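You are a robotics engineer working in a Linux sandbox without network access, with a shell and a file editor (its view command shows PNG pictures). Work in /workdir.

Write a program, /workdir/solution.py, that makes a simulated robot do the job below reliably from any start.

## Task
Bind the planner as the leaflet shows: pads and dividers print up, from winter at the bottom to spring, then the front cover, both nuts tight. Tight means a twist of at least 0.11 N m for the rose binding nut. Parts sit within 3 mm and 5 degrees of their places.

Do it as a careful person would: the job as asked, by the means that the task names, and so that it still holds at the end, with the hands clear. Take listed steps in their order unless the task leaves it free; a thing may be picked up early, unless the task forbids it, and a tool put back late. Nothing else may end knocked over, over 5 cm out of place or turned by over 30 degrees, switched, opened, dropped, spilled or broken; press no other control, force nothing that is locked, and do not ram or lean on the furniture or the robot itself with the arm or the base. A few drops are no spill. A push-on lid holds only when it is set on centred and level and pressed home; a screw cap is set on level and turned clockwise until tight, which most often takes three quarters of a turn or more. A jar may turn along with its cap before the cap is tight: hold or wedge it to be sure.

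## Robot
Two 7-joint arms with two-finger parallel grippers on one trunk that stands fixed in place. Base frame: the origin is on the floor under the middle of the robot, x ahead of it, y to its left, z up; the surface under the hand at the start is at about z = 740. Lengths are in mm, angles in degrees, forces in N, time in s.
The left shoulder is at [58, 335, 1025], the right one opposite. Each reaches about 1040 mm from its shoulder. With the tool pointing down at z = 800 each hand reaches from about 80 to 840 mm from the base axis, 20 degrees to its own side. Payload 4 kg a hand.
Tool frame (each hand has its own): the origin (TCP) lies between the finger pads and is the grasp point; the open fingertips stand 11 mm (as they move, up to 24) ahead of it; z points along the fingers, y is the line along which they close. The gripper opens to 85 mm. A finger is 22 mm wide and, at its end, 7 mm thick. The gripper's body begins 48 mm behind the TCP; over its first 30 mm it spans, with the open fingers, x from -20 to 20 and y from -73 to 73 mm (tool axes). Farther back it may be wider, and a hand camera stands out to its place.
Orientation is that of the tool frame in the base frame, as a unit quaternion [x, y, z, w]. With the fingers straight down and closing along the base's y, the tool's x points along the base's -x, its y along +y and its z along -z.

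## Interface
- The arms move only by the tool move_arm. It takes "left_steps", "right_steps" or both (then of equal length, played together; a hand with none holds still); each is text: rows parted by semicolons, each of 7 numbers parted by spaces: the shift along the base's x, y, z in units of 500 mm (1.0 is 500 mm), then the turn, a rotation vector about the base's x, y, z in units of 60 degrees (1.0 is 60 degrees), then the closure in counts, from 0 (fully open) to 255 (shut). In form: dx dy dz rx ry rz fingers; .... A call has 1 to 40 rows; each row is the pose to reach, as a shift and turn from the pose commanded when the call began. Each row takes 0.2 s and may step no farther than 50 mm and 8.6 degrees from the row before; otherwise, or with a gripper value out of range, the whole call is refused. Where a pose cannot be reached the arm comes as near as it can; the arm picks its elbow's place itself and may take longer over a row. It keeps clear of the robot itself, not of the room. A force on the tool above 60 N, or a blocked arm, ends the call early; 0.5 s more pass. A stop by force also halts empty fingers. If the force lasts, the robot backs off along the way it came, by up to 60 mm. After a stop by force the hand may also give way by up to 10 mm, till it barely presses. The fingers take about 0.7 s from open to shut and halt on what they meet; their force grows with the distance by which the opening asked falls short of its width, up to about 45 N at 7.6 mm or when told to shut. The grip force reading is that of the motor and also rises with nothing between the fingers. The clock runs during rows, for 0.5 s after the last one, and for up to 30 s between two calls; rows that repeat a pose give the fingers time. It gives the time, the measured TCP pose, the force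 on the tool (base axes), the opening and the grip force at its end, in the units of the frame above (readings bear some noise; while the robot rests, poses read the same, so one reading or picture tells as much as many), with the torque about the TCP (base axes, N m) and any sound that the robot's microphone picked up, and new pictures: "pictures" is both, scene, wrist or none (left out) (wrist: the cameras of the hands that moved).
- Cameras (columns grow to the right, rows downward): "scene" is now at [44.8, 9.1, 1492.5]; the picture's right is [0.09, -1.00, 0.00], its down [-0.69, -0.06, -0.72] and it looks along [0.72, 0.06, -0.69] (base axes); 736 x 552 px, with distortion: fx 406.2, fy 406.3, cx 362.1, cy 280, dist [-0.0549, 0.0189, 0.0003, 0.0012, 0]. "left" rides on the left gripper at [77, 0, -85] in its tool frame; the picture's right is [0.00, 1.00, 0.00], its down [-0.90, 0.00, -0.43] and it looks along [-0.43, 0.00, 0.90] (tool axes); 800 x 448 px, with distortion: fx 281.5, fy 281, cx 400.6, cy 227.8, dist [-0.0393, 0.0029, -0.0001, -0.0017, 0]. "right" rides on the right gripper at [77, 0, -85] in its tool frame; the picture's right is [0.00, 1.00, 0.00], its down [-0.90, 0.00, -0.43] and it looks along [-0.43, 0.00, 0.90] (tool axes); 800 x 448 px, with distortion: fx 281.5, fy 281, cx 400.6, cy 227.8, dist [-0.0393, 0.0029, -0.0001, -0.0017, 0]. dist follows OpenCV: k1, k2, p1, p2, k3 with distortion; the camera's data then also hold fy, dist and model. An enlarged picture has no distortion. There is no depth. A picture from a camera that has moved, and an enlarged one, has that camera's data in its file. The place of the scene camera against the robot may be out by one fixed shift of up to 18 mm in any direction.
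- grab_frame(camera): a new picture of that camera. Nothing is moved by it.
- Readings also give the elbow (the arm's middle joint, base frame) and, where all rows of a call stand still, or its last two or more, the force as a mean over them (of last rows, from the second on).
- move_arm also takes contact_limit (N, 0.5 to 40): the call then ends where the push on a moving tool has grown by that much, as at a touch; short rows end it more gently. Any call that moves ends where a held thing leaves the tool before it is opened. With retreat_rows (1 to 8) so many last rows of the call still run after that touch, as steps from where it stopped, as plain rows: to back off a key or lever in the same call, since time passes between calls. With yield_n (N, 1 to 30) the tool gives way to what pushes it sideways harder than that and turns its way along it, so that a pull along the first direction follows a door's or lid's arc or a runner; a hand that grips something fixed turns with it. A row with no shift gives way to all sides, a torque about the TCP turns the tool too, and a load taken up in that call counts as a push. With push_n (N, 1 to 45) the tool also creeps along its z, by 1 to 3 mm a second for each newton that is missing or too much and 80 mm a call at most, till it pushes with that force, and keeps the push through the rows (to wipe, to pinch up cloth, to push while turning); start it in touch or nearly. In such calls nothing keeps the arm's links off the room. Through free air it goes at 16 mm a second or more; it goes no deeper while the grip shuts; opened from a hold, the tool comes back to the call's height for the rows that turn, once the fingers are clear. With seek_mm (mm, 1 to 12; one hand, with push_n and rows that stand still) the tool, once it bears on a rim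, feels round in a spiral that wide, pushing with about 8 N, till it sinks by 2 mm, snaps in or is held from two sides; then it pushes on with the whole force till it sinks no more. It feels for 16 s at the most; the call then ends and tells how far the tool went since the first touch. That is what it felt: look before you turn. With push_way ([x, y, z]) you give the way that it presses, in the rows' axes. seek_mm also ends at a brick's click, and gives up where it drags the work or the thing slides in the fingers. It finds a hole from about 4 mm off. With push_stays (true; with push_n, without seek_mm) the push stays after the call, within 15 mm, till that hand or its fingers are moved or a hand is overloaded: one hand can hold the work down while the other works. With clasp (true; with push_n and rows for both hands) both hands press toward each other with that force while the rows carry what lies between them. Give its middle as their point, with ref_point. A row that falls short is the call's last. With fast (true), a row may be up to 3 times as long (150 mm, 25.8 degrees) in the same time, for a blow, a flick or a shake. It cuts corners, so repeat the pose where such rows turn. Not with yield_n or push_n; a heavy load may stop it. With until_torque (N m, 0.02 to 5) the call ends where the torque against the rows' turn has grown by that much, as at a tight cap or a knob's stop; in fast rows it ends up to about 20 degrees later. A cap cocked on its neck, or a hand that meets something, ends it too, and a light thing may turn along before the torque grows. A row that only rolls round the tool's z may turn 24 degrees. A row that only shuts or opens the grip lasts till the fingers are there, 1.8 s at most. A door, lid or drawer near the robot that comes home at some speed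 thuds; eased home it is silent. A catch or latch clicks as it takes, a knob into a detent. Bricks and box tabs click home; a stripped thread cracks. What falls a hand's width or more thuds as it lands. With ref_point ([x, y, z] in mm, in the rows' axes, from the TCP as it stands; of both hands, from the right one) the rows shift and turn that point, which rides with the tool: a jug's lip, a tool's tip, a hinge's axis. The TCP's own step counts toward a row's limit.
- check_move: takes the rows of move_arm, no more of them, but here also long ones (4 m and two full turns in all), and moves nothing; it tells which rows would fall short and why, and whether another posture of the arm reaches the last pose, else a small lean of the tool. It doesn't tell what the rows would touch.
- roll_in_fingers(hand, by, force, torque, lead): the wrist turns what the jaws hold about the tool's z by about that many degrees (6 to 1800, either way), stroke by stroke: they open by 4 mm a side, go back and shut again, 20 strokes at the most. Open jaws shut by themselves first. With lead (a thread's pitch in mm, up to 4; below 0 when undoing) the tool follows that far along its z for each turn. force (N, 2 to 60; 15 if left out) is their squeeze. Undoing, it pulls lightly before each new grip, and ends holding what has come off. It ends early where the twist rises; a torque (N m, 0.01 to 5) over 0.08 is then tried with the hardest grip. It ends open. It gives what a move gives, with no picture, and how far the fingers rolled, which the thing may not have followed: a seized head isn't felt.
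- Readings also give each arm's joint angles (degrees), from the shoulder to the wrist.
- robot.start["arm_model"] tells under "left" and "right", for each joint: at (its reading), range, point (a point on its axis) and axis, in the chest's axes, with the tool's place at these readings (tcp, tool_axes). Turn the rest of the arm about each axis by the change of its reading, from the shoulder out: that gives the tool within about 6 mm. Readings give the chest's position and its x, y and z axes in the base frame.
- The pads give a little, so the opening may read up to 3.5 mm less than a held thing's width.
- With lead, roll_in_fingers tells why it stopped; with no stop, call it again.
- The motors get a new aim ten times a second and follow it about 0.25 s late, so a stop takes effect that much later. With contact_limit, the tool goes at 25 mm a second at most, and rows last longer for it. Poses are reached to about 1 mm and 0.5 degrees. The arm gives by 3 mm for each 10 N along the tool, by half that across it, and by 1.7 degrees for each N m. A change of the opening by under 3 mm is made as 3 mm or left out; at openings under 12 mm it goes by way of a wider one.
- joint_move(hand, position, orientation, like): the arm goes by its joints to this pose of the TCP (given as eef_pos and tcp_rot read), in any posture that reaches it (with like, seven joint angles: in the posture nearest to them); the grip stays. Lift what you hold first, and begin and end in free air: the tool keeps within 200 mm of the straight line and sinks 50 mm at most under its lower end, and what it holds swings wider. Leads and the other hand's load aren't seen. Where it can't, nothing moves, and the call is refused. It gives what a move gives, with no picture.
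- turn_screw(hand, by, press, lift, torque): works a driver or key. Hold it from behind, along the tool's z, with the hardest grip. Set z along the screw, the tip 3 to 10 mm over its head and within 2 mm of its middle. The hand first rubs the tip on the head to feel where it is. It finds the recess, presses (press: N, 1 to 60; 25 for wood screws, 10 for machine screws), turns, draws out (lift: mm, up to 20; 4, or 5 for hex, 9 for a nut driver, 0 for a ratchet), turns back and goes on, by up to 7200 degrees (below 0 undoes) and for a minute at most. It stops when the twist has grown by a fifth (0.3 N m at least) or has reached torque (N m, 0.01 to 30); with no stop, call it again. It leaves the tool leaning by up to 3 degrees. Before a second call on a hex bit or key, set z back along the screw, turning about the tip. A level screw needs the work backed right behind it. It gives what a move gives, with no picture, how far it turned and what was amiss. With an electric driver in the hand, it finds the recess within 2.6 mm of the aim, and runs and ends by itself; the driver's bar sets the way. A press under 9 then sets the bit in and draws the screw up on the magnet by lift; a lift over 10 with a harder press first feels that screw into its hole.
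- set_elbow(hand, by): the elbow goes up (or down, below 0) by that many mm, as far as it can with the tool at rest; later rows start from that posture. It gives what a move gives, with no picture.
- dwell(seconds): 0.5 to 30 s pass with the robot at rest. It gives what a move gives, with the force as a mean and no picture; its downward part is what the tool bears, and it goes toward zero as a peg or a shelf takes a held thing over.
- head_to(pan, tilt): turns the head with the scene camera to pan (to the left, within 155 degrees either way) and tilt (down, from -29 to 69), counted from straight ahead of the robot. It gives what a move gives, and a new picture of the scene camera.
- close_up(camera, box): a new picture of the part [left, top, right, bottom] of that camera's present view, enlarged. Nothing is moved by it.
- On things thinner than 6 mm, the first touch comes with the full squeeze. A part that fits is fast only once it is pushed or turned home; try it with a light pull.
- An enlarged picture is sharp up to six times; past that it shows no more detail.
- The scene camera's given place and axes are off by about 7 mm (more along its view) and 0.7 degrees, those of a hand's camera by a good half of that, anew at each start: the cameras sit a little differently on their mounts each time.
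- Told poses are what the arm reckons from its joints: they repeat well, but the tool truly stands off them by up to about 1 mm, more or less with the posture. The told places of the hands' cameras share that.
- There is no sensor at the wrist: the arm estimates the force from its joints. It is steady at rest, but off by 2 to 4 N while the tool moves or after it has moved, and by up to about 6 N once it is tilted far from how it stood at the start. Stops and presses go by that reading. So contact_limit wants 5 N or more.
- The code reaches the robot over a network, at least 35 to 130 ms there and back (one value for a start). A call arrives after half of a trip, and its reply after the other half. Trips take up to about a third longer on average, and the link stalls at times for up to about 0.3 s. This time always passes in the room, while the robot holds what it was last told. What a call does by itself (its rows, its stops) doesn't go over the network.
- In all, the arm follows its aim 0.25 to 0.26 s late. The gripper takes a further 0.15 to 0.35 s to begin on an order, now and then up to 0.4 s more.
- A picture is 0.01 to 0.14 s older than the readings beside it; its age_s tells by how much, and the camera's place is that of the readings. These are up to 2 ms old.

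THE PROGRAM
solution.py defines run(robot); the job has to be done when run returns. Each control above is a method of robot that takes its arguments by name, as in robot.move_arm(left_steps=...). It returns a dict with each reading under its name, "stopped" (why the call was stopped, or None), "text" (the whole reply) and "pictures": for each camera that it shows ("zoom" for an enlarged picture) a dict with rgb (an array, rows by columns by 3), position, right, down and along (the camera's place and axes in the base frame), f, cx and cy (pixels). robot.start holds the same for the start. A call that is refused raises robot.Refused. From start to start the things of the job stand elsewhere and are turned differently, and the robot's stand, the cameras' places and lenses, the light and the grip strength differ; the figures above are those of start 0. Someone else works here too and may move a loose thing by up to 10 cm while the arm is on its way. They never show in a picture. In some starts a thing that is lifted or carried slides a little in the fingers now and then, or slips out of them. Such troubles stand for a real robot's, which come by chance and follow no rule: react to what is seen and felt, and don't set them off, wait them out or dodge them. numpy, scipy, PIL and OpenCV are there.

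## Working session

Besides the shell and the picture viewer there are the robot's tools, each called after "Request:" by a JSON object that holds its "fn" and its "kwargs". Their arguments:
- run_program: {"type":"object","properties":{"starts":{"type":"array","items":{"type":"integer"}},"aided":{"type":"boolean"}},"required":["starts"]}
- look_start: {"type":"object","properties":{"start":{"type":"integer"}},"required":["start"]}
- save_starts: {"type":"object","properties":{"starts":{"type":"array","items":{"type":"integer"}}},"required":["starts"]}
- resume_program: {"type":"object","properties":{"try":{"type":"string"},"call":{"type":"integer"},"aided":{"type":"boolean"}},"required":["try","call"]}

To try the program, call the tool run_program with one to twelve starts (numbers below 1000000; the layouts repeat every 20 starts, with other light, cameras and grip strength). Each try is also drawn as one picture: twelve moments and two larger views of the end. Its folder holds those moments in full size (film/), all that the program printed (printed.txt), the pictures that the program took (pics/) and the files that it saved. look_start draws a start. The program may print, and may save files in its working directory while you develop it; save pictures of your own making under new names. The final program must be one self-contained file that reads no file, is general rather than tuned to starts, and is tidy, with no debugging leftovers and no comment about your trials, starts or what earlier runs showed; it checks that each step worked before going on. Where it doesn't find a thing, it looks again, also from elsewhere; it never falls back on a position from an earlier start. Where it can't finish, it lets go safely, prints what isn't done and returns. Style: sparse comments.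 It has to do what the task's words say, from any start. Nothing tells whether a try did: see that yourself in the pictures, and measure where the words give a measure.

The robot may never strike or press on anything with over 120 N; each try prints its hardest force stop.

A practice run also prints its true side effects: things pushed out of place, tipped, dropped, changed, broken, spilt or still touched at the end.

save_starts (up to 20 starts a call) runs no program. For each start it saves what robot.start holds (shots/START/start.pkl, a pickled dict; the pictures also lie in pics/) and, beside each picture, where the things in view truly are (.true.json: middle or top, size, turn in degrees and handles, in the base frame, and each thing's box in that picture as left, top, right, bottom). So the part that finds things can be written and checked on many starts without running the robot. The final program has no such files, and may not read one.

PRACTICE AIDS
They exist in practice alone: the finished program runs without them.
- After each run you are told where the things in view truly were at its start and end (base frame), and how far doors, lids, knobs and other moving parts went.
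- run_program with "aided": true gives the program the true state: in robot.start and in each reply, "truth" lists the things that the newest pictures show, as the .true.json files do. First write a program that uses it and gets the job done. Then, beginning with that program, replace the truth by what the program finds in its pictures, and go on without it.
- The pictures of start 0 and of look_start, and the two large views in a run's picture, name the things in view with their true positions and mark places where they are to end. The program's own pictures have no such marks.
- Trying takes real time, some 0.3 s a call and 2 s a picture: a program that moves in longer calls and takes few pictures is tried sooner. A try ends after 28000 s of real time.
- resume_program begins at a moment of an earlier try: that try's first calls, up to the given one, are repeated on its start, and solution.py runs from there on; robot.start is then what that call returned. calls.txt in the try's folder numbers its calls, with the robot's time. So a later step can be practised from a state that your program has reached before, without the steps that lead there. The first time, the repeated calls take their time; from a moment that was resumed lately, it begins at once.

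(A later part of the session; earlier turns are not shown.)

```bash
cd /workdir; sed -n 1200,1790p solution.py; cat /tmp/s.txt
```

```text
            near_tabs = clearance(plane(middle, *axes.T[:2], 75, 52, 6), [self.tab_box()]) < 6
            if self.tab_pressed and not near_tabs:
                # A load on a tab can lever the top sheet off the posts, so that one is seen to first.
                self.tab_pressed, self.strays[sheet] = False, sheet_box(sheet, middle, axes)
                return self.bound.pop()
            grip = self.plan_face_grip(sheet, middle, axes, 3 if axes[2, 2] > 0.6 and stalls < 3 else -4)
            if grip is None:
                self.tab_pressed |= near_tabs and len(self.bound) > 1
                self.drag_sheet(sheet, middle, axes, stalls)
                continue
            arm, hold = grip.arm, self.lift_sheet(sheet, middle, self.read_sheet(sheet, middle, axes), grip)
            self.tab_pressed = False
            while not ready_to_thread(arm, sheet, hold):
                arm, hold = self.hand_over(sheet, arm, hold)
            return self.place_sheet(sheet, arm, hold)
        raise Retry("the %s could not be taken up" % sheet.name)

    def has_dropped_home(self, sheet, middle, axes):
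        seat = np.r_[self.jig[:2], self.stack_top + sheet.thick / 2]
        if np.linalg.norm(middle - seat) > 4.5 or axes[2, 2] < 0.998:
            return False
        watcher = self.arms[int(self.jig[1] < 0)]
        self.watch_posts(watcher)
        home = self.lies_on_stack(sheet, watcher)
        self.withdraw(watcher)
        return home

    def locate_sheet(self, sheet):
        """Looks over the table; gives the sheet's middle and its axes, with z up and x along its long edges."""
        twins = [box for rack in self.racks for other in rack.slots for box in rack.boxes_of(other)
                 if other.colour == sheet.colour and other not in self.lifted]
        self.strays.pop(sheet, None)
        twins += [*self.strays.values(), *self.clutter]
        low, high = np.r_[self.edge - 30, self.jig[1] - 560, TABLE - 2], self.jig + (110, 560, 110)
        views, around = [], (self.jig_boxes(), self.obstacles() + twins)
        for spots in (((45, 0), (165, 150), (65, 320)), ((130, -60), (110, 230), (150, 380))):
            for arm in self.arms:
                views += [self.overview(arm, self.jig[1] + arm.side * out, self.edge + x) for x, out in spots]
                self.withdraw(arm)
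            score, middle, axes = find_stray(views, sheet, low, high, twins, *around, 2)
            if score > 0.35:
                break
        else:
            rack = self.rack_of(sheet)
            low, high = np.r_[rack.centre[:2] - (160, 230), low[2]], np.r_[rack.centre[:2] + (90, 230), high[2]]
            near = [view for view in views if abs(view.at[1] - rack.centre[1]) < 220]
            in_rack = find_stray(near, sheet, low, high, twins + self.jig_boxes(), *around, 0.5)
            if in_rack[0] > score or self.on_stack(middle):
                score, middle, axes = in_rack
            if score < 0.12:
                raise Stuck("the %s is not on the table" % sheet.name)
        if sheet in DIVIDERS and np.linalg.norm(level(middle - self.jig)) < 10:
            # A divider short of the posts makes the pad under it look like a divider that is on them.
            short = find_stray(views, sheet, self.jig - (90, 90, 10), self.jig + (-15, 90, 60), twins, *around, 2)
            if short[0] > 0.66 * score:
                score, middle, axes = short
        self.loose_nuts = [foot for score, foot in find_nuts(views, TABLE) if self.edge < foot[0] < self.jig[0]][:2]
        axes = frame(axes[:, 2] * np.sign(axes[2, 2]), axes[:, 1])
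        if (middle + outline(sheet)[0] @ axes.T)[:, 2].max() < TABLE + sheet.thick + 6:
            return np.r_[middle[:2], TABLE + sheet.thick / 2], turn(Z, bearing(axes[:, 0]))
        return middle - sheet.thick / 2 * axes[2, 2] * axes[:, 2], axes

    def read_sheet(self, sheet, middle, axes):
        """The same axes, turned so that y points to the holes and z out of the printed face.

        With its holes out of sight the sheet is taken to stand as it did in its rack; lining it up checks that.
        """
        for aside in (0, 70, -70, -400):
            spot = middle + 300 * level(axes[:, 2]) + aside * Y * (-1 if axes[1, 2] < 0 else 1)
            arm = self.arms[int(spot[1] < self.jig[1])]
            self.overview(arm, np.clip(spot[1], self.jig[1] - 380, self.jig[1] + 380), np.clip(spot[0], 540, 700))
            view = arm.zoom(middle, 190)
            self.withdraw(arm)
            up = axes[:, 2] * np.sign((view.at - middle) @ axes[:, 2])
            for a in (axes[:, 1], -axes[:, 1]):
                expected = middle + POST_AHEAD * a + sheet.thick / 2 * up
                holes, sight = find_holes(view, expected, a, np.cross(up, a)), unit(view.at - expected)
                if holes is not None and np.linalg.norm(np.cross(holes.mean(0) - expected, sight)) < 8:
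                    return frame(up if shows_print(view, expected, a, np.cross(up, a)) else -up, a)
        return self.rack_of(sheet).as_racked(axes)

    def face_grips(self, sheet, middle, axes):
        """Grips on the sheet's faces, each with a mark for how far it is from a plain one.

        A dipped hand reaches under the sheet with its lower finger, which lifts the edge as it closes.
        """
        half = np.array([sheet.length, sheet.depth, 0]) / 2
        stances = [(skew, 0, opening) for skew in (0, -22, 22, -45, 45) for opening in (LOOSE, 18)]
        stances += [(0, dip, 16) for dip in (7, 11, 15) if axes[2, 2] > 0.9]
        edges, depths = list(zip(*outline(sheet, count=5))), (0, 7)
        if axes[2, 2] < 0.6:
            racked = axes.T @ self.rack_of(sheet).as_racked(axes)
            edges, depths = edges + [(racked @ tab, -racked[:, 1]) for tab in tabs_of(sheet)], (0, 7, 11)
        for (edge, normal), (skew, dip, opening), side, shallow in product(edges, stances, (-1, 1), depths):
            way = turn(Z, skew) @ -normal
            point = edge + (3 + shallow * (1 - dip / 30) - abs(skew) / 9) * normal
            if (np.abs(point + 14 * way) - half) @ np.abs(np.cross(Z, normal)) > -7:
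                continue
            span = 2 * abs(normal @ half)
            pivot, swing = middle + axes @ (edge - span * normal), turn(axes @ np.cross(Z, way), dip)
            at, tool = pivot + swing @ (middle + axes @ point - pivot), swing @ axes @ frame(way, side * Z)
            opening += 2 * (span + TAB * (sheet in DIVIDERS)) * np.sin(np.radians(dip))
            for arm in self.arms if opening < 84 and tool[2, 2] < 0.3 else ():
                odd = np.linalg.norm(np.cross(point, way)) / 12 + shallow / 2 + dip / 10 + 3 * (side != arm.side)
                yield Grip(arm, at, tool, opening, pivot, swing), odd

    def plan_face_grip(self, sheet, middle, axes, least_room):
        """The best grip on the sheet's faces that has room and is in reach, or None."""
        table = Box(np.r_[self.edge + 500, 0, TABLE - 100], np.eye(3), np.array([500, 2000, 100]))
        boxes, options = self.obstacles() + [self.tab_box(), table, sheet_box(sheet, middle, axes)], []
        for grip, odd in self.face_grips(sheet, middle, axes):
            arm, at, tool = grip[:3]
            wrist = at - WRIST * tool[:, 2]
            across = abs(wrapped(bearing(tool[:, 2]) - arm.facing(at))) * np.linalg.norm(tool[:2, 2])
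            roll, outward = abs(wrapped(twist(tool) - arm.facing(at))), arm.side * arm.facing(wrist)
            if across > 60 or roll > 140 or outward > 14 or abs(wrist[1] - self.jig[1]) > 430:
                continue
            approach = at + np.array([0 * Z, -20 * tool[:, 2], -45 * tool[:, 2], 50 * Z - 45 * tool[:, 2]])
            closing = np.array([hand_points(grip.opening * share) for share in (1, 0.7, 0.4, 0.1)]) @ tool.T
            room = min(clearance(approach[:, None] + closing[0], boxes), clearance(at + closing, boxes[:-1]))
            if room > least_room and arm.reaches(at, tool):
                cramped = max(0, 340 - np.linalg.norm(level(wrist))) + 4 * max(0, outward + 5)
                odd += 6 * sum(np.linalg.norm(at - tried) < 20 for tried in self.missed)
                options.append((min(room, 9) - odd - cramped / 12 - across / 30 - roll / 90, grip))
        for _, grip in sorted(options, key=lambda option: -option[0])[:40]:
            way = self.way_to_grip(sheet, middle, axes, grip) + [(grip.at, grip.tool)]
            if self.clears_other_hand(grip.arm, way) and grip.arm.can_follow(way):
                return grip
        return None

    def clears_other_hand(self, arm, poses):
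        hand, other = hand_points(85), self.other(arm)
        waiting = other.at + hand @ other.axes.T
        return all(cdist(at + hand @ axes.T, waiting).min() > 25 for at, axes, _ in arm.path(poses, 30, 15))

    def way_from_grip(self, sheet, middle, axes, grip):
        """Poses that lift the gripped sheet clear and let it hang over the free table."""
        arm, at, tool = grip[:3]
        held, centre = tool.T @ (middle - at), self.front(950)
        out, ahead, turned = arm.facing(centre), centre, tool
        if tool[2, 2] > -0.7:
            turned = turn(Z, out - bearing(tool[:, 2])) @ tool
            ahead = centre + max(0, 720 - np.linalg.norm(level(centre - arm.shoulder))) * heading(out)
        load = np.r_[hand_points(10) @ tool.T, middle - at + outline(sheet)[0] @ axes.T]
        for rise in range(90, 230, 20):
            up, ahead_at = at + rise * Z, ahead - turned @ held
            ahead_at[2] = max(ahead_at[2], up[2] - 20)
            if clearance(np.linspace(up, ahead_at, 12)[:, None] + load, self.obstacles()) > 15:
                break
        down = arm.hanging(centre + 70 * Z, twist(turned), 10)
        return [(up, tool), (ahead_at, turned), (centre - down @ held, down)]

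    def way_to_grip(self, sheet, middle, axes, grip):
        (up, tool), ahead, hung = self.way_from_grip(sheet, middle, axes, grip)
        return [hung, ahead, (up - 45 * level(tool[:, 2]), tool), (grip.at - 45 * tool[:, 2], tool)]

    def lift_sheet(self, sheet, middle, axes, grip):
        arm = grip.arm
        arm.opening = grip.opening
        self.missed.append(grip.at)
        hung, *approach = self.way_to_grip(sheet, middle, axes, grip)
        arm.steer(hung)
        arm.raise_elbow()
        arm.steer(*approach)
        if arm.feel(grip.at, grip.tool) and np.linalg.norm(arm.at - grip.at) > 6:
            raise Retry("the fingers met something beside the %s" % sheet.name)
        arm.play([(grip.at, grip.tool, opening) for opening in np.arange(grip.opening, 12, -7)])
        self.pinch(arm, sheet)
        self.missed = []
        hold = holding((grip.pivot + grip.swing @ (middle - grip.pivot), grip.swing @ axes), (arm.at, arm.axes))
        up, ahead, hung = self.way_from_grip(sheet, middle, axes, grip)
        arm.steer(up, ahead)
        arm.raise_elbow()
        arm.steer(hung)
        self.check_hold(arm, sheet.thick, sheet.name)
        return hold

    def hand_over(self, sheet, giver, hold):
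        """Passes the sheet to the other hand, which takes the edge opposite the holes if that is free."""
        taker = self.other(giver)
        given = POST_AHEAD * Y - hold[1].T @ hold[0], hold[1].T
        for way in (Y, X, -X, -Y):
            taken = face_grip(sheet, way, taker.side)
            angle = wrapped(bearing(way) - bearing(given[1][:, 2]))
            hands = [at + hand_points(AJAR) @ axes.T for at, axes in (given, taken)]
            if abs(angle) > 60 and cdist(*hands).min() > 20:
                break
        pointing = turn(X, -giver.side * abs(angle) / 2) @ -Z
        axes = frame(giver.side * np.sign(angle) * X, pointing) @ frame(Z, unit(level(given[1][:, 2]))).T
        # Hands that point at each other meet further left, which keeps the right elbow off the wall.
        middle = self.front(900) + ramp(abs(angle), 90, 180) * (60 * Y + 80 * Z)
        (at, tool), (to, other_tool) = ((middle + axes @ at, axes @ tool) for at, tool in (given, taken))
        between = giver.hanging(middle + 70 * Z, (twist(giver.axes) + twist(tool)) / 2)
        above = giver.drawn_in(middle + 20 * Z + between @ given[1].T @ given[0], between, giver.facing(middle))
        giver.steer((above, between), (at, tool))
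        self.check_hold(giver, sheet.thick, sheet.name)
        taker.opening = AJAR
        taker.steer(*((to - back * other_tool[:, 2], other_tool) for back in (90, 35)))
        if taker.feel(to, other_tool) and np.linalg.norm(taker.at - to) > 3:
            raise Retry("the hands did not meet on the %s" % sheet.name)
        self.pinch(taker, sheet)
        giver.grip(AJAR)
        giver.steer((at - 90 * tool[:, 2], tool))
        self.withdraw(giver)
        return taker, holding((np.zeros(3), np.eye(3)), taken)

    def drag_risk(self, rim, normals, moved):
        """How hard a sheet would run into things, or sweep a nut off the table, as its rim is moved."""
        boxes, swept, shift = self.obstacles(), np.linspace(rim, moved, 17), np.mean(moved - rim, 0)
        solid = [rack.base(TABLE + 64) for rack in self.racks if rim[:, 2].max() < SLOT_FLOOR]
        depths = [min(0, clearance(rim, group)) - clearance(swept, group) for group in (boxes, solid, self.clutter)]
        risk = 3 * max(0, max(depths) - 2)
        for foot in self.loose_nuts:
            near = np.linalg.norm(level(swept - foot), axis=2) < NUT_RADIUS + 4
            hits = np.any(near & (swept[..., 2] < foot[2] + NUT_HEIGHT) & (normals @ shift > 0), 1)
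            if hits.any():
                pushed = (1 - np.argmax(hits) / 16) * shift
                lost = foot[0] + pushed[0] < min(foot[0], self.edge + 35)
                risk += np.linalg.norm(pushed) / 6 + 100 * lost + 2 * max(0, 25 - clearance(foot + pushed + Z, boxes))
        return risk

    def plan_drag(self, sheet, middle, axes, stalls):
        """The shift and spin that make the sheet overhang the stack or the table, or take it off what it leans on."""
        if self.on_stack(middle) and stalls < 4:
            return level(self.jig - (45 + 2 * stalls) * heading(self.jig_yaw) - middle), 0
        goal, flat = self.edge + 16, lies_flat(middle, axes)
        propped_behind = axes[2, 2] > 0.99 and axes[0, 2] < -2 * abs(axes[1, 2])
        nearest = goal if flat or propped_behind else min(middle[0] + 1, self.edge + 65)
        rim, normals = (part @ axes.T for part in outline(sheet))
        askew, outmost = wrapped(2 * bearing(axes[:, 0])) / 2, max(400, abs(middle[1] - self.jig[1]))
        best, plan = np.inf, None
        for way in map(heading, range(0, 360, 15)):
            chance = 8 * min(stalls, 3) * self.rng.random()
            for length, rate in product(((goal - middle[0]) / min(way[0], -0.01), 45, 70, 95, 120), {0, 0.4 * flat}):
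                end, spin = middle + length * way, -np.clip(askew, -rate * length, rate * length)
                if not 4 + 20 * (stalls > 0) < length < 200 or end[0] < nearest - 2:
                    continue
< truncated lines 238-300 >
...s = [block(nut, 0, 11, 11, nut[2] + 20) for nut in self.loose_nuts if np.linalg.norm(nut - foot) > 15]
        boxes = self.obstacles() + nuts + [rack.base() for rack in self.racks]
        return clearance(points, [box for box in boxes if TABLE + box.half[2] > foot[2] + 2])

    def plan_grip(self, arm, foot, leans, yaws=None):
        """The roomiest grip on a nut at `foot`, or None."""
        points, facing = hand_points(LOOSE), arm.facing(foot)
        swings = range(-90, 91, 10) if yaws is None else wrapped(np.array(yaws) - facing)
        best, plan = -np.inf, None
        for lean, swing in product(leans, swings):
            if abs(swing) > (40 if lean > 20 else 91 if abs(lean) > 10 else 155):
                continue
            for back in (0,) if lean > 47 else (2.5,) if lean > 20 else (2.5, 7, 11, 16, 19.5):
                at, axes = nut_grip(foot, lean, facing + swing, back)
                in_reach = arm.reaches(at, axes) and arm.reaches(self.aloft(at), axes)
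                if in_reach and not (arm.side * swing * lean < 0 and arm.sticks_out(at, axes)):
                    room = self.room(at + points @ axes.T, foot)
                    merit = min(room, 9) - abs(swing) / 30 - abs(back - 11) / 10
                    if merit > best:
                        best, plan = merit, NutGrip(room, lean, facing + swing, back)
        return plan

    def aloft(self, at):
        return np.r_[at[:2], self.stack_top + 48]

    def free_spot(self, arm, lean):
        """A clear place on the table where the arm can let go of a nut at that lean, and the yaw for it."""
        best, found = -np.inf, None
        for x, y in product((55, 70, 90, 115), range(-100, 101, 25)):
            foot = np.array([self.edge + x, y, TABLE])
            facing, room = arm.facing(foot), self.room(foot[None] + 5 * Z, foot - 20 * Z)
            plan = self.plan_grip(arm, foot, [lean], facing + np.arange(-90, 91, 30))
            if plan and plan.room > 3 and room > 22:
                merit = min(room, 70, x) - abs(y - self.jig[1] / 2) / 20 - abs(plan.yaw - facing) / 4
                if merit > best:
                    best, found = merit, (foot, plan.yaw)
        return found

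    def stroke(self, arm):
        """The lean at which the arm can swing round its post, and the yaws where a stroke begins and ends."""
        post = self.post(arm.side)
        facing = arm.facing(post)
        for half, most in ((42, 40), (33, 46), (27, 50)):
            for lean in range(30, most + 1):
                if arm.reaches(*nut_grip(post + 10 * heading(facing), lean, facing + half)):
                    return lean, facing + half, facing - half
        raise Stuck("the %s post is out of reach" % arm.name)

    def search_nuts(self, arm):
        """Places where a loose nut seems to lie, the likeliest first."""
        for x, offsets in ((600, (90, -20)), (680, (300, 160)), (680, (-220, -100))):
            viewer = arm if offsets[0] > 0 else self.other(arm)
            self.make_way(viewer)
            views = [self.overview(viewer, self.jig[1] + arm.side * out, x) for out in offsets]
            spots = find_nuts(views, TABLE) + find_nuts(views, self.stack_top)
            spots = sorted((spot for spot in spots if self.may_be_loose(spot[1])), key=lambda spot: -spot[0])
            self.loose_nuts = [foot for score, foot in spots if score > 0.7][:2]
            yield from sorted(self.loose_nuts, key=lambda foot: -arm.side * foot[1])
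            yield from [foot for score, foot in spots if score <= 0.7][:2]

    def floor_under(self, face):
        if clearance(np.r_[face[:2], TABLE], [rack.base() for rack in self.racks] + self.jig_boxes()) > 0:
            return TABLE
        return self.stack_top if self.on_stack(face) else max(face[2] - NUT_HEIGHT, TABLE)

    def may_be_loose(self, foot):
        on_jig = np.all(np.abs((foot - self.jig) @ turn(Z, self.jig_yaw))[:2] < (70, 93))
        mounted = any(np.linalg.norm(level(foot - tip)) < 14 for tip in self.capped.values())
        return on_jig == (foot[2] > JIG_TOP) and not mounted and self.edge < foot[0] < self.jig[0] + 70

    def leans_on_post(self, foot):
        return any(np.linalg.norm(level(foot - self.post(side))) < 15 for side in (-1, 1))

    def inspect_nut(self, arm, foot):
        """Looks straight down on the place; gives the nut with the way its bore faces, or None."""
        for attempt in range(3):
            yaw = arm.facing(foot)
            above = np.r_[foot[:2], max(foot[2] + 215, self.stack_top + 150)]
            arm.aim(above - 10 * heading(yaw), leaning(36, yaw))
            near = [spot for score, spot in find_nuts([arm.look()], foot[2]) if self.may_be_loose(spot)
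                    and np.linalg.norm(spot - foot) < (125 if score > 0.75 else 15)]
            if not near:
                return None
            seen = min(near, key=lambda spot: np.linalg.norm(spot - foot))
            moved, foot = np.linalg.norm(seen - foot) > 15, seen
            if not moved:
                break
        view = arm.zoom(foot + 10 * Z, 48)
        face = find_nut_face(view, foot + NUT_HEIGHT * Z, 8)
        if face is not None:
            return Nut(np.r_[face[:2], self.floor_under(face)], Z if shows_bore(view, face, X, Y) else -Z)
        found = find_nut_on_edge(view, foot + NUT_RADIUS * Z)
        if found is None:
            return Nut(foot, -Z) if self.leans_on_post(foot) else None
        middle, axis = found
        axis = axis * np.sign(axis @ heading(yaw))
        aside = above - 100 * axis - 45 * (1 - axis @ heading(yaw)) * heading(yaw)
        arm.aim(aside, leaning(36, arm.facing(aside)))
        near_face = middle - NUT_HEIGHT / 2 * axis
        toward = shows_bore(arm.zoom(near_face, 48), near_face, np.cross(Z, axis), Z)
        return Nut(middle - NUT_RADIUS * Z, -axis if toward else axis)

    def pick_nut(self, arm, foot, plan):
        at, axes = nut_grip(foot, *plan[1:])
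        arm.opening = LOOSE
        arm.swing_to(np.r_[at[:2], max(at[2] + 60, self.stack_top + 35)], axes)
        arm.go((at + (22 if plan.room > 0 else 65) * Z, axes), settle=1)
        if arm.feel(at, axes, limit=7) and arm.at[2] > at[2] + (2 if plan.room > 0 else 7):
            raise Retry("the fingers met something above the nut")
        arm.grip(SHUT)
        if not NUT_HEIGHT - 3.5 < arm.width < 2 * NUT_RADIUS + 4:
            arm.grip(LOOSE)
            raise Retry("the fingers did not close on the nut")

    def lift_nut(self, arm):
        arm.go((self.aloft(arm.at), arm.axes), step=20)
        self.check_hold(arm, NUT_HEIGHT, "nut")

    @staticmethod
    def nut_moves(nut):
        """Ways to take a nut and tip it toward lying on its bore, the best first: leans, yaws, change of lean."""
        plain, ahead = (0, 10, -10, 20, 35), bearing(nut.bore)
        if abs(nut.bore[2]) < 0.5:
            square = ahead + np.add.outer(range(0, 360, 90), (0, -15, 15)).ravel()
            return [([50], [ahead], -55), ([0], [ahead + 180], 55), (plain, square, 0)]
        return [([58], None, -74), ([-12], None, 72)] * int(nut.bore[2] > 0) + [(plain, None, 0)]

    def rearrange_nut(self, first, nut):
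        """Sets a nut down on a clear spot, tipped where that is needed and possible; gives the spot."""
        for (leans, yaws, tip), arm in product(self.nut_moves(nut), (first, self.other(first))):
            plan = self.plan_grip(arm, nut.foot, leans, yaws)
            usable = plan and plan.room > (0 if tip else -4) and arm.overreach(nut.foot[1]) < 20
            spot = usable and self.free_spot(arm, plan.lean + tip)
            if spot:
                self.make_way(arm)
                self.move_nut(arm, nut, plan, leaning(plan.lean + tip, spot[1]), spot[0])
                self.withdraw(arm)
                return spot[0]
        raise Retry("there is no room to take the nut")

    def move_nut(self, arm, nut, plan, axes, spot):
        self.pick_nut(arm, nut.foot, plan)

        def half_height(bore):
            return NUT_HEIGHT / 2 * abs(bore[2]) + NUT_RADIUS * np.linalg.norm(level(bore))

        held = arm.axes.T @ (nut.foot + half_height(nut.bore) * Z - arm.at)
        height = max(half_height(axes @ arm.axes.T @ nut.bore), -((hand_points(23) - held) @ axes[2]).min())
        at = spot + (height + 1.5) * Z - axes @ held
        self.lift_nut(arm)
        arm.swing_to(self.aloft(at), axes)
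        arm.go((at + 12 * Z, axes), step=30)
        self.check_hold(arm, NUT_HEIGHT, "nut")
        arm.feel(at, axes, limit=6)
        arm.grip(28.0)
        arm.grip(LOOSE)
        arm.shift(60 * Z, step=20)

    def fetch_nut(self, arm, lean):
        """Takes a nut that lies on its bore, at the lean that the post needs."""
        for foot in self.search_nuts(arm):
            for attempt in range(8):
                viewer = self.other(arm) if arm.overreach(foot[1]) else arm
                self.make_way(viewer)
                nut = self.inspect_nut(viewer, foot)
                if nut is None:
                    break
                self.loose_nuts = [other for other in self.loose_nuts if np.linalg.norm(other - nut.foot) > 15]
                ready = viewer is arm and nut.bore[2] < -0.5 and not self.leans_on_post(nut.foot)
                plan = ready and self.plan_grip(arm, nut.foot, [lean])
                if plan and plan.room > 2.5:
                    self.pick_nut(arm, nut.foot, plan)
                    return nut
                foot = self.rearrange_nut(viewer, nut)
        raise Retry("no loose nut was found")

    def fit_nut(self, arm):
        if arm not in self.capped:
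            self.hover(arm, self.post(arm.side))
            face = self.face_on_post(arm, self.post(arm.side), POST_TOP - 2)
            self.capped[arm] = self.mount_nut(arm) if face is None else np.r_[face[:2], POST_TOP]
        self.tighten_nut(arm, self.capped[arm])

    def hover(self, arm, tip):
        """Brings the open fingers just above where a nut on that post would be."""
        at, axes = nut_grip(tip + 13 * Z, *self.stroke(arm)[:2])
        arm.opening = LOOSE
        arm.go((at + 25 * Z, axes), (at, axes), settle=2)

    def mount_nut(self, arm):
        """Sets a nut on the arm's post and keeps hold of it; gives the post's tip."""
        lean, start, _ = self.stroke(arm)
        nut = self.fetch_nut(arm, lean)
        held = arm.axes.T @ (nut.foot + NUT_HEIGHT * Z - arm.at)
        self.lift_nut(arm)
        axes, ahead, tip = leaning(lean, start), heading(start), self.post(arm.side)
        for attempt in range(4):
            beside = tip - 23 * ahead + (NUT_HEIGHT + 7) * Z - axes @ held
            arm.go((beside + 12 * Z, axes), (beside, axes), step=30, settle=2)
            self.check_hold(arm, 2 * NUT_RADIUS, "nut")
            view = arm.zoom(tip - 15 * ahead + 10 * Z, 50)
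            face, seen = find_nut_face(view, arm.at + arm.axes @ held, 9), find_tip(view, self.post(arm.side))
            if face is None or seen is None:
                continue
            held, tip = arm.axes.T @ (face - arm.at), seen
            for height in (4, 2.5):
                arm.go((tip + (NUT_HEIGHT + height) * Z - axes @ held, axes), step=10, settle=1)
            arm.shift(-7 * Z, step=1.5, settle=1)
            self.check_hold(arm, 2 * NUT_RADIUS, "nut")
            face = find_nut_face(arm.zoom(tip + 10 * Z, 40), arm.at + arm.axes @ held, 6)
            if face is None or np.linalg.norm(level(face - tip)) < 1.6:
                return tip
            arm.shift(10 * Z, step=5)
        self.set_nut_aside(arm, lean, held)
        raise Retry("the nut did not go onto the post")

    def set_nut_aside(self, arm, lean, held):
        spot = self.free_spot(arm, lean)
        if spot:
            axes = leaning(lean, spot[1])
            at = spot[0] + (NUT_HEIGHT + 8) * Z - axes @ held
            arm.go((np.r_[at[:2], arm.at[2] + 10], axes), (at, axes), step=30)

    @staticmethod
    def face_on_post(arm, tip, foot):
        for half_width, lower in ((40, 0), (60, 4)):
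            face = find_nut_face(arm.zoom(tip, half_width), np.r_[tip[:2], foot - lower + NUT_HEIGHT], 5)
            if face is not None and np.linalg.norm(level(face - tip)) < 3.5:
                return face
        return None

    def nut_level(self, arm, tip, guess):
        """Height of the underside of the nut on that post."""
        face = self.face_on_post(arm, tip, guess)
        if face is None:
            del self.capped[arm]
            raise Retry("the %s nut is not on its post" % arm.name)
        return face[2] - NUT_HEIGHT

    def tighten_nut(self, arm, tip):
        """Turns the nut clockwise in strokes until it is down and stays put for three turns of the full grip."""
        lean, start, end = self.stroke(arm)
        yaws, per_turn = np.linspace(start, end, 12), 4 if start - end > 75 else 6
        seat, foot, levels = self.stack_top, POST_TOP - 2, []

        def row(yaw, opening):
            # Pads that slide round a tight nut stay on it only while it sits midway between their edges.
            return (*nut_grip(np.r_[tip[:2], max(foot, seat + 0.5)], lean, yaw, (45 - lean) / 4.3), opening)

        if not arm.loaded:
            self.hover(arm, tip)
            foot = min(foot, self.nut_level(arm, tip, foot))
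            arm.feel(*row(start, LOOSE)[:2])
        for count in range(20 * per_turn):
            braced = arm.loaded
            at, axes = arm.commanded if braced else row(start, SHUT)[:2]
            grip = [] if braced else [(at, axes, LOOSE), (at, axes, SHUT)]
            press = 2.5 * (foot > POST_TOP - 3 and not braced)
            spins = [turn(Z, yaw - start) for yaw in yaws[1:]]
            if arm.play(grip + [(tip + spin @ (at - tip) - press * Z, spin @ axes, SHUT) for spin in spins], braced):
                raise Retry("a stroke on the %s nut was stopped" % arm.name)
            if not self.holds(arm, 2 * NUT_RADIUS):
                arm.grip(LOOSE)
                raise Retry("the fingers did not close on the %s nut" % arm.name)
            foot -= THREAD_PITCH / per_turn
            back = [(*arm.commanded, LOOSE)] + [row(yaw, LOOSE) for yaw in yaws[-2::-1]]
            if arm.play(back + back[-1:], braced=True):
                raise Retry("the fingers caught on the %s nut" % arm.name)
            if count % per_turn == 0:
                levels.append(self.nut_level(arm, tip, max(foot, seat)))
                foot = min(levels[-2:])
                if len(levels) > 3 and np.ptp(levels[-4:]) < 1.1 * THREAD_PITCH and foot < seat + 4:
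                    arm.shift(45 * Z, step=15)
                    return self.withdraw(arm)
        raise Stuck("the %s nut does not come down" % arm.name)


def run(robot):
    job = Job(robot)
    try:
        job.work()
        print("The planner is bound.")
    except Stuck as trouble:
        with suppress(Stuck):
            job.clear_hands()
        print("Stopped: %s. Not done: %s." % (trouble, ", ".join(job.to_do)))
```

```bash
cd /workdir; sed -n 1436,1502p solution.py; cat dev/t28.py; cat /tmp/s.txt; ps aux | grep t28 | head -3
```

```text
                    continue
                moved = end + rim @ turn(Z, spin).T
                lying = level(moved) + (TABLE + 2) * Z
                cost = self.drag_risk(middle + rim, normals, moved) + chance + abs(spin) / 5
                cost += length / 40 + abs(end[1] - self.jig[1]) / 30 + (end[0] - goal) / 20 + 5 * (end[0] > goal + 1)
                cost += self.drag_risk(lying, normals, lying + (goal - end[0]) * X) / (3 if flat else 10)
                cost += max(0, 4 - clearance(lying, self.obstacles()))
                if not flat:
                    cost += max(0, abs(end[1] - self.jig[1]) - outmost) / 2
                    cost -= min(length, 90) * (0.5 + 0.5 * way @ unit(level(axes[:, 2]) + 1e-6)) / 3
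                if cost < best:
                    best, plan = cost, (length * way, spin)
        if best > 90:
            raise Stuck("there is no way to slide the %s clear" % sheet.name)
        return plan

    def drag_spot(self, sheet, middle, axes, shift, stalls):
        """Where to press for the drag: over what bears the sheet, so that it neither tips nor wedges."""
        if lies_flat(middle, axes):
            return middle + 12 * X
        face = plane(middle, axes[:, 0], axes[:, 1], sheet.length / 2 - 12, sheet.depth / 2 - 10, 3).reshape(-1, 3)
        if stalls % 3 == 2:
            return self.rng.choice(face[face[:, 0] > min(middle[0], self.edge + 20)])
        if self.on_stack(middle):
            aim = middle + np.clip(self.post(0)[0] - 22 - middle[0], 0, 18) * X
            return face[np.argmin(np.linalg.norm(level(face - aim), axis=1))]
        borne = face[distances(face - sheet.thick / 2 * Z, self.obstacles()) < 5]
        if not len(borne):
            downhill = unit(np.cross(axes[:, 2], np.cross(axes[:, 2], Z)) + 1e-9)
            well_inside = middle[0] + min(shift[0], 0) > self.edge + 50
            return middle + downhill * (25 * well_inside if axes[2, 2] > 0.96 else -25)
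        along = (borne - middle) @ unit(shift) if axes[2, 2] > 0.98 else 3 * borne[:, 2]
        return borne[np.argmin(along + np.linalg.norm(np.cross(borne - middle, unit(shift)), axis=1) / 3)]

    def drag_sheet(self, sheet, middle, axes, stalls):
        """Slides the sheet under the fingertips; after drags that stalled, it tries other ways and spots."""
        shift, spin = self.plan_drag(sheet, middle, axes, stalls)
        spot = self.drag_spot(sheet, middle, axes, shift, stalls) + sheet.thick / 2 * Z
        opening, swings = (AJAR, [0]) if spin else (SHUT, range(-90, 91, 30))
        hand, options = hand_points(opening), []
        boxes = self.obstacles() + [sheet_box(sheet, middle, axes)]
        for arm, swing in product(self.arms, swings):
            farthest = max(spot, spot + shift, key=lambda place: np.linalg.norm(place - arm.shoulder))
            tool = arm.hanging(farthest + 70 * Z, arm.facing(spot) + swing)
            at = spot - FINGERTIP * tool[:, 2]
            room = min(clearance(at + hand[hand[:, 2] < -20] @ tool.T, boxes),
                       clearance(np.linspace(at, at + shift, 8)[:, None] + hand[hand[:, 2] < 0] @ tool.T, boxes[:-1]))
            strain = np.linalg.norm(at - arm.shoulder) / 100 + max(map(arm.overreach, (at[1], at[1] + shift[1])))
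            options.append((min(room, 20) - abs(swing) / 30 - strain, arm, at, tool))
        _, arm, at, tool = max(options, key=lambda option: option[0])
        arm.opening = opening
        arm.go((np.r_[at[:2], max(at[2] + 60, 930)], tool), (at + 25 * Z, tool), settle=2)
        arm.feel(at - 8 * Z, tool, limit=6)
        end = middle + shift + turn(Z, spin) @ (arm.at - middle), turn(Z, spin) @ tool
        rows = arm.path([(arm.at, tool)] * 3 + [end], 4 if lies_flat(middle, axes) else 2)
        arm.play(rows, push_n=10, push_way=[0, 0, -1])
        arm.shift(40 * Z, step=15)
        self.withdraw(arm)

    # ------------------------------------------------------------ nuts

    def room(self, points, foot):
        """Least distance of the points from whatever stands round a nut at `foot`."""
        nuts = [block(nut, 0, 11, 11, nut[2] + 20) for nut in self.loose_nuts if np.linalg.norm(nut - foot) > 15]
        boxes = self.obstacles() + nuts + [rack.base() for rack in self.racks]
        return clearance(points, [box for box in boxes if TABLE + box.half[2] > foot[2] + 2])

from t27 import *
import sys
from collections import Counter
rng=np.random.default_rng(int(sys.argv[1])); C=Counter()
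def sim(job,sheet,m,ax):
    out=[]
    for k in range(7):
        g=job.plan_face_grip(sheet,m,ax,3) if m[0]<job.edge+50 else None
        if g: return out+['grip '+g.arm.name]
        try: sh,sp=job.plan_drag(sheet,m,ax,0)
        except Stuck: return out+['stuck']
        rim=outline(sheet)[0]@ax.T; sw=np.linspace(m+rim,m+sh+rim@turn(Z,sp).T,17)
        out.append('%s/%.0f c%.0f r%.0f'%(sh[:2],sp,clearance(sw,job.clutter),clearance(sw,sum((r.boxes() for r in job.racks),[]))))
        m,ax=m+sh,turn(Z,sp)@ax
    return out+['long']
job=make('../runs/037_start53'); print([(b.centre-b.half-job.jig)[:2] for b in job.clutter])
t=time.time(); print(sim(job,DIVIDERS[2],np.array([796.9,446.7,741]),turn(Z,158)),time.time()-t)
for run in sorted(glob.glob('../runs/023_*')+glob.glob('../runs/031_*'))[:20]:
    job=make(run)
    for rack in job.racks:
        sheet=list(rack.slots)[1]
        for k in range(200):
            yaw=rack.yaw+rng.normal(0,12)
            m=np.r_[rack.centre[:2],TABLE+sheet.thick/2]+rack.arm.side*(rack.half_length+rng.uniform(54,85))*heading(rack.yaw+90)+rng.normal(0,20)*heading(rack.yaw)
            if clearance(m+outline(sheet)[0]@turn(Z,yaw).T,rack.boxes())>0 and clearance(m+outline(sheet)[0]@turn(Z,yaw).T,job.clutter)>-14: break
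        else: continue
        r=sim(job,sheet,m,turn(Z,yaw)); C[r[-1]]+=1
        print(run[-2:],rack.arm.name[0],(m-job.jig)[:2],'%.0f'%yaw,*r)
print(C)
[array([-201.,  631.]), array([-192.,  559.]), array([-105.,  565.]), array([-45., 658.]), array([-12., 529.]), array([ 30., 604.])]
['[-116.   31.]/22 c-18 r-4', '[-139.  -37.]/-0 c-3 r0', 'grip right'] 6.103046178817749
Counter({'grip left': 21, 'grip right': 19})
agent     9888  0.0  0.0   4320  2652 ?        S    02:24   0:00 grep t28
```

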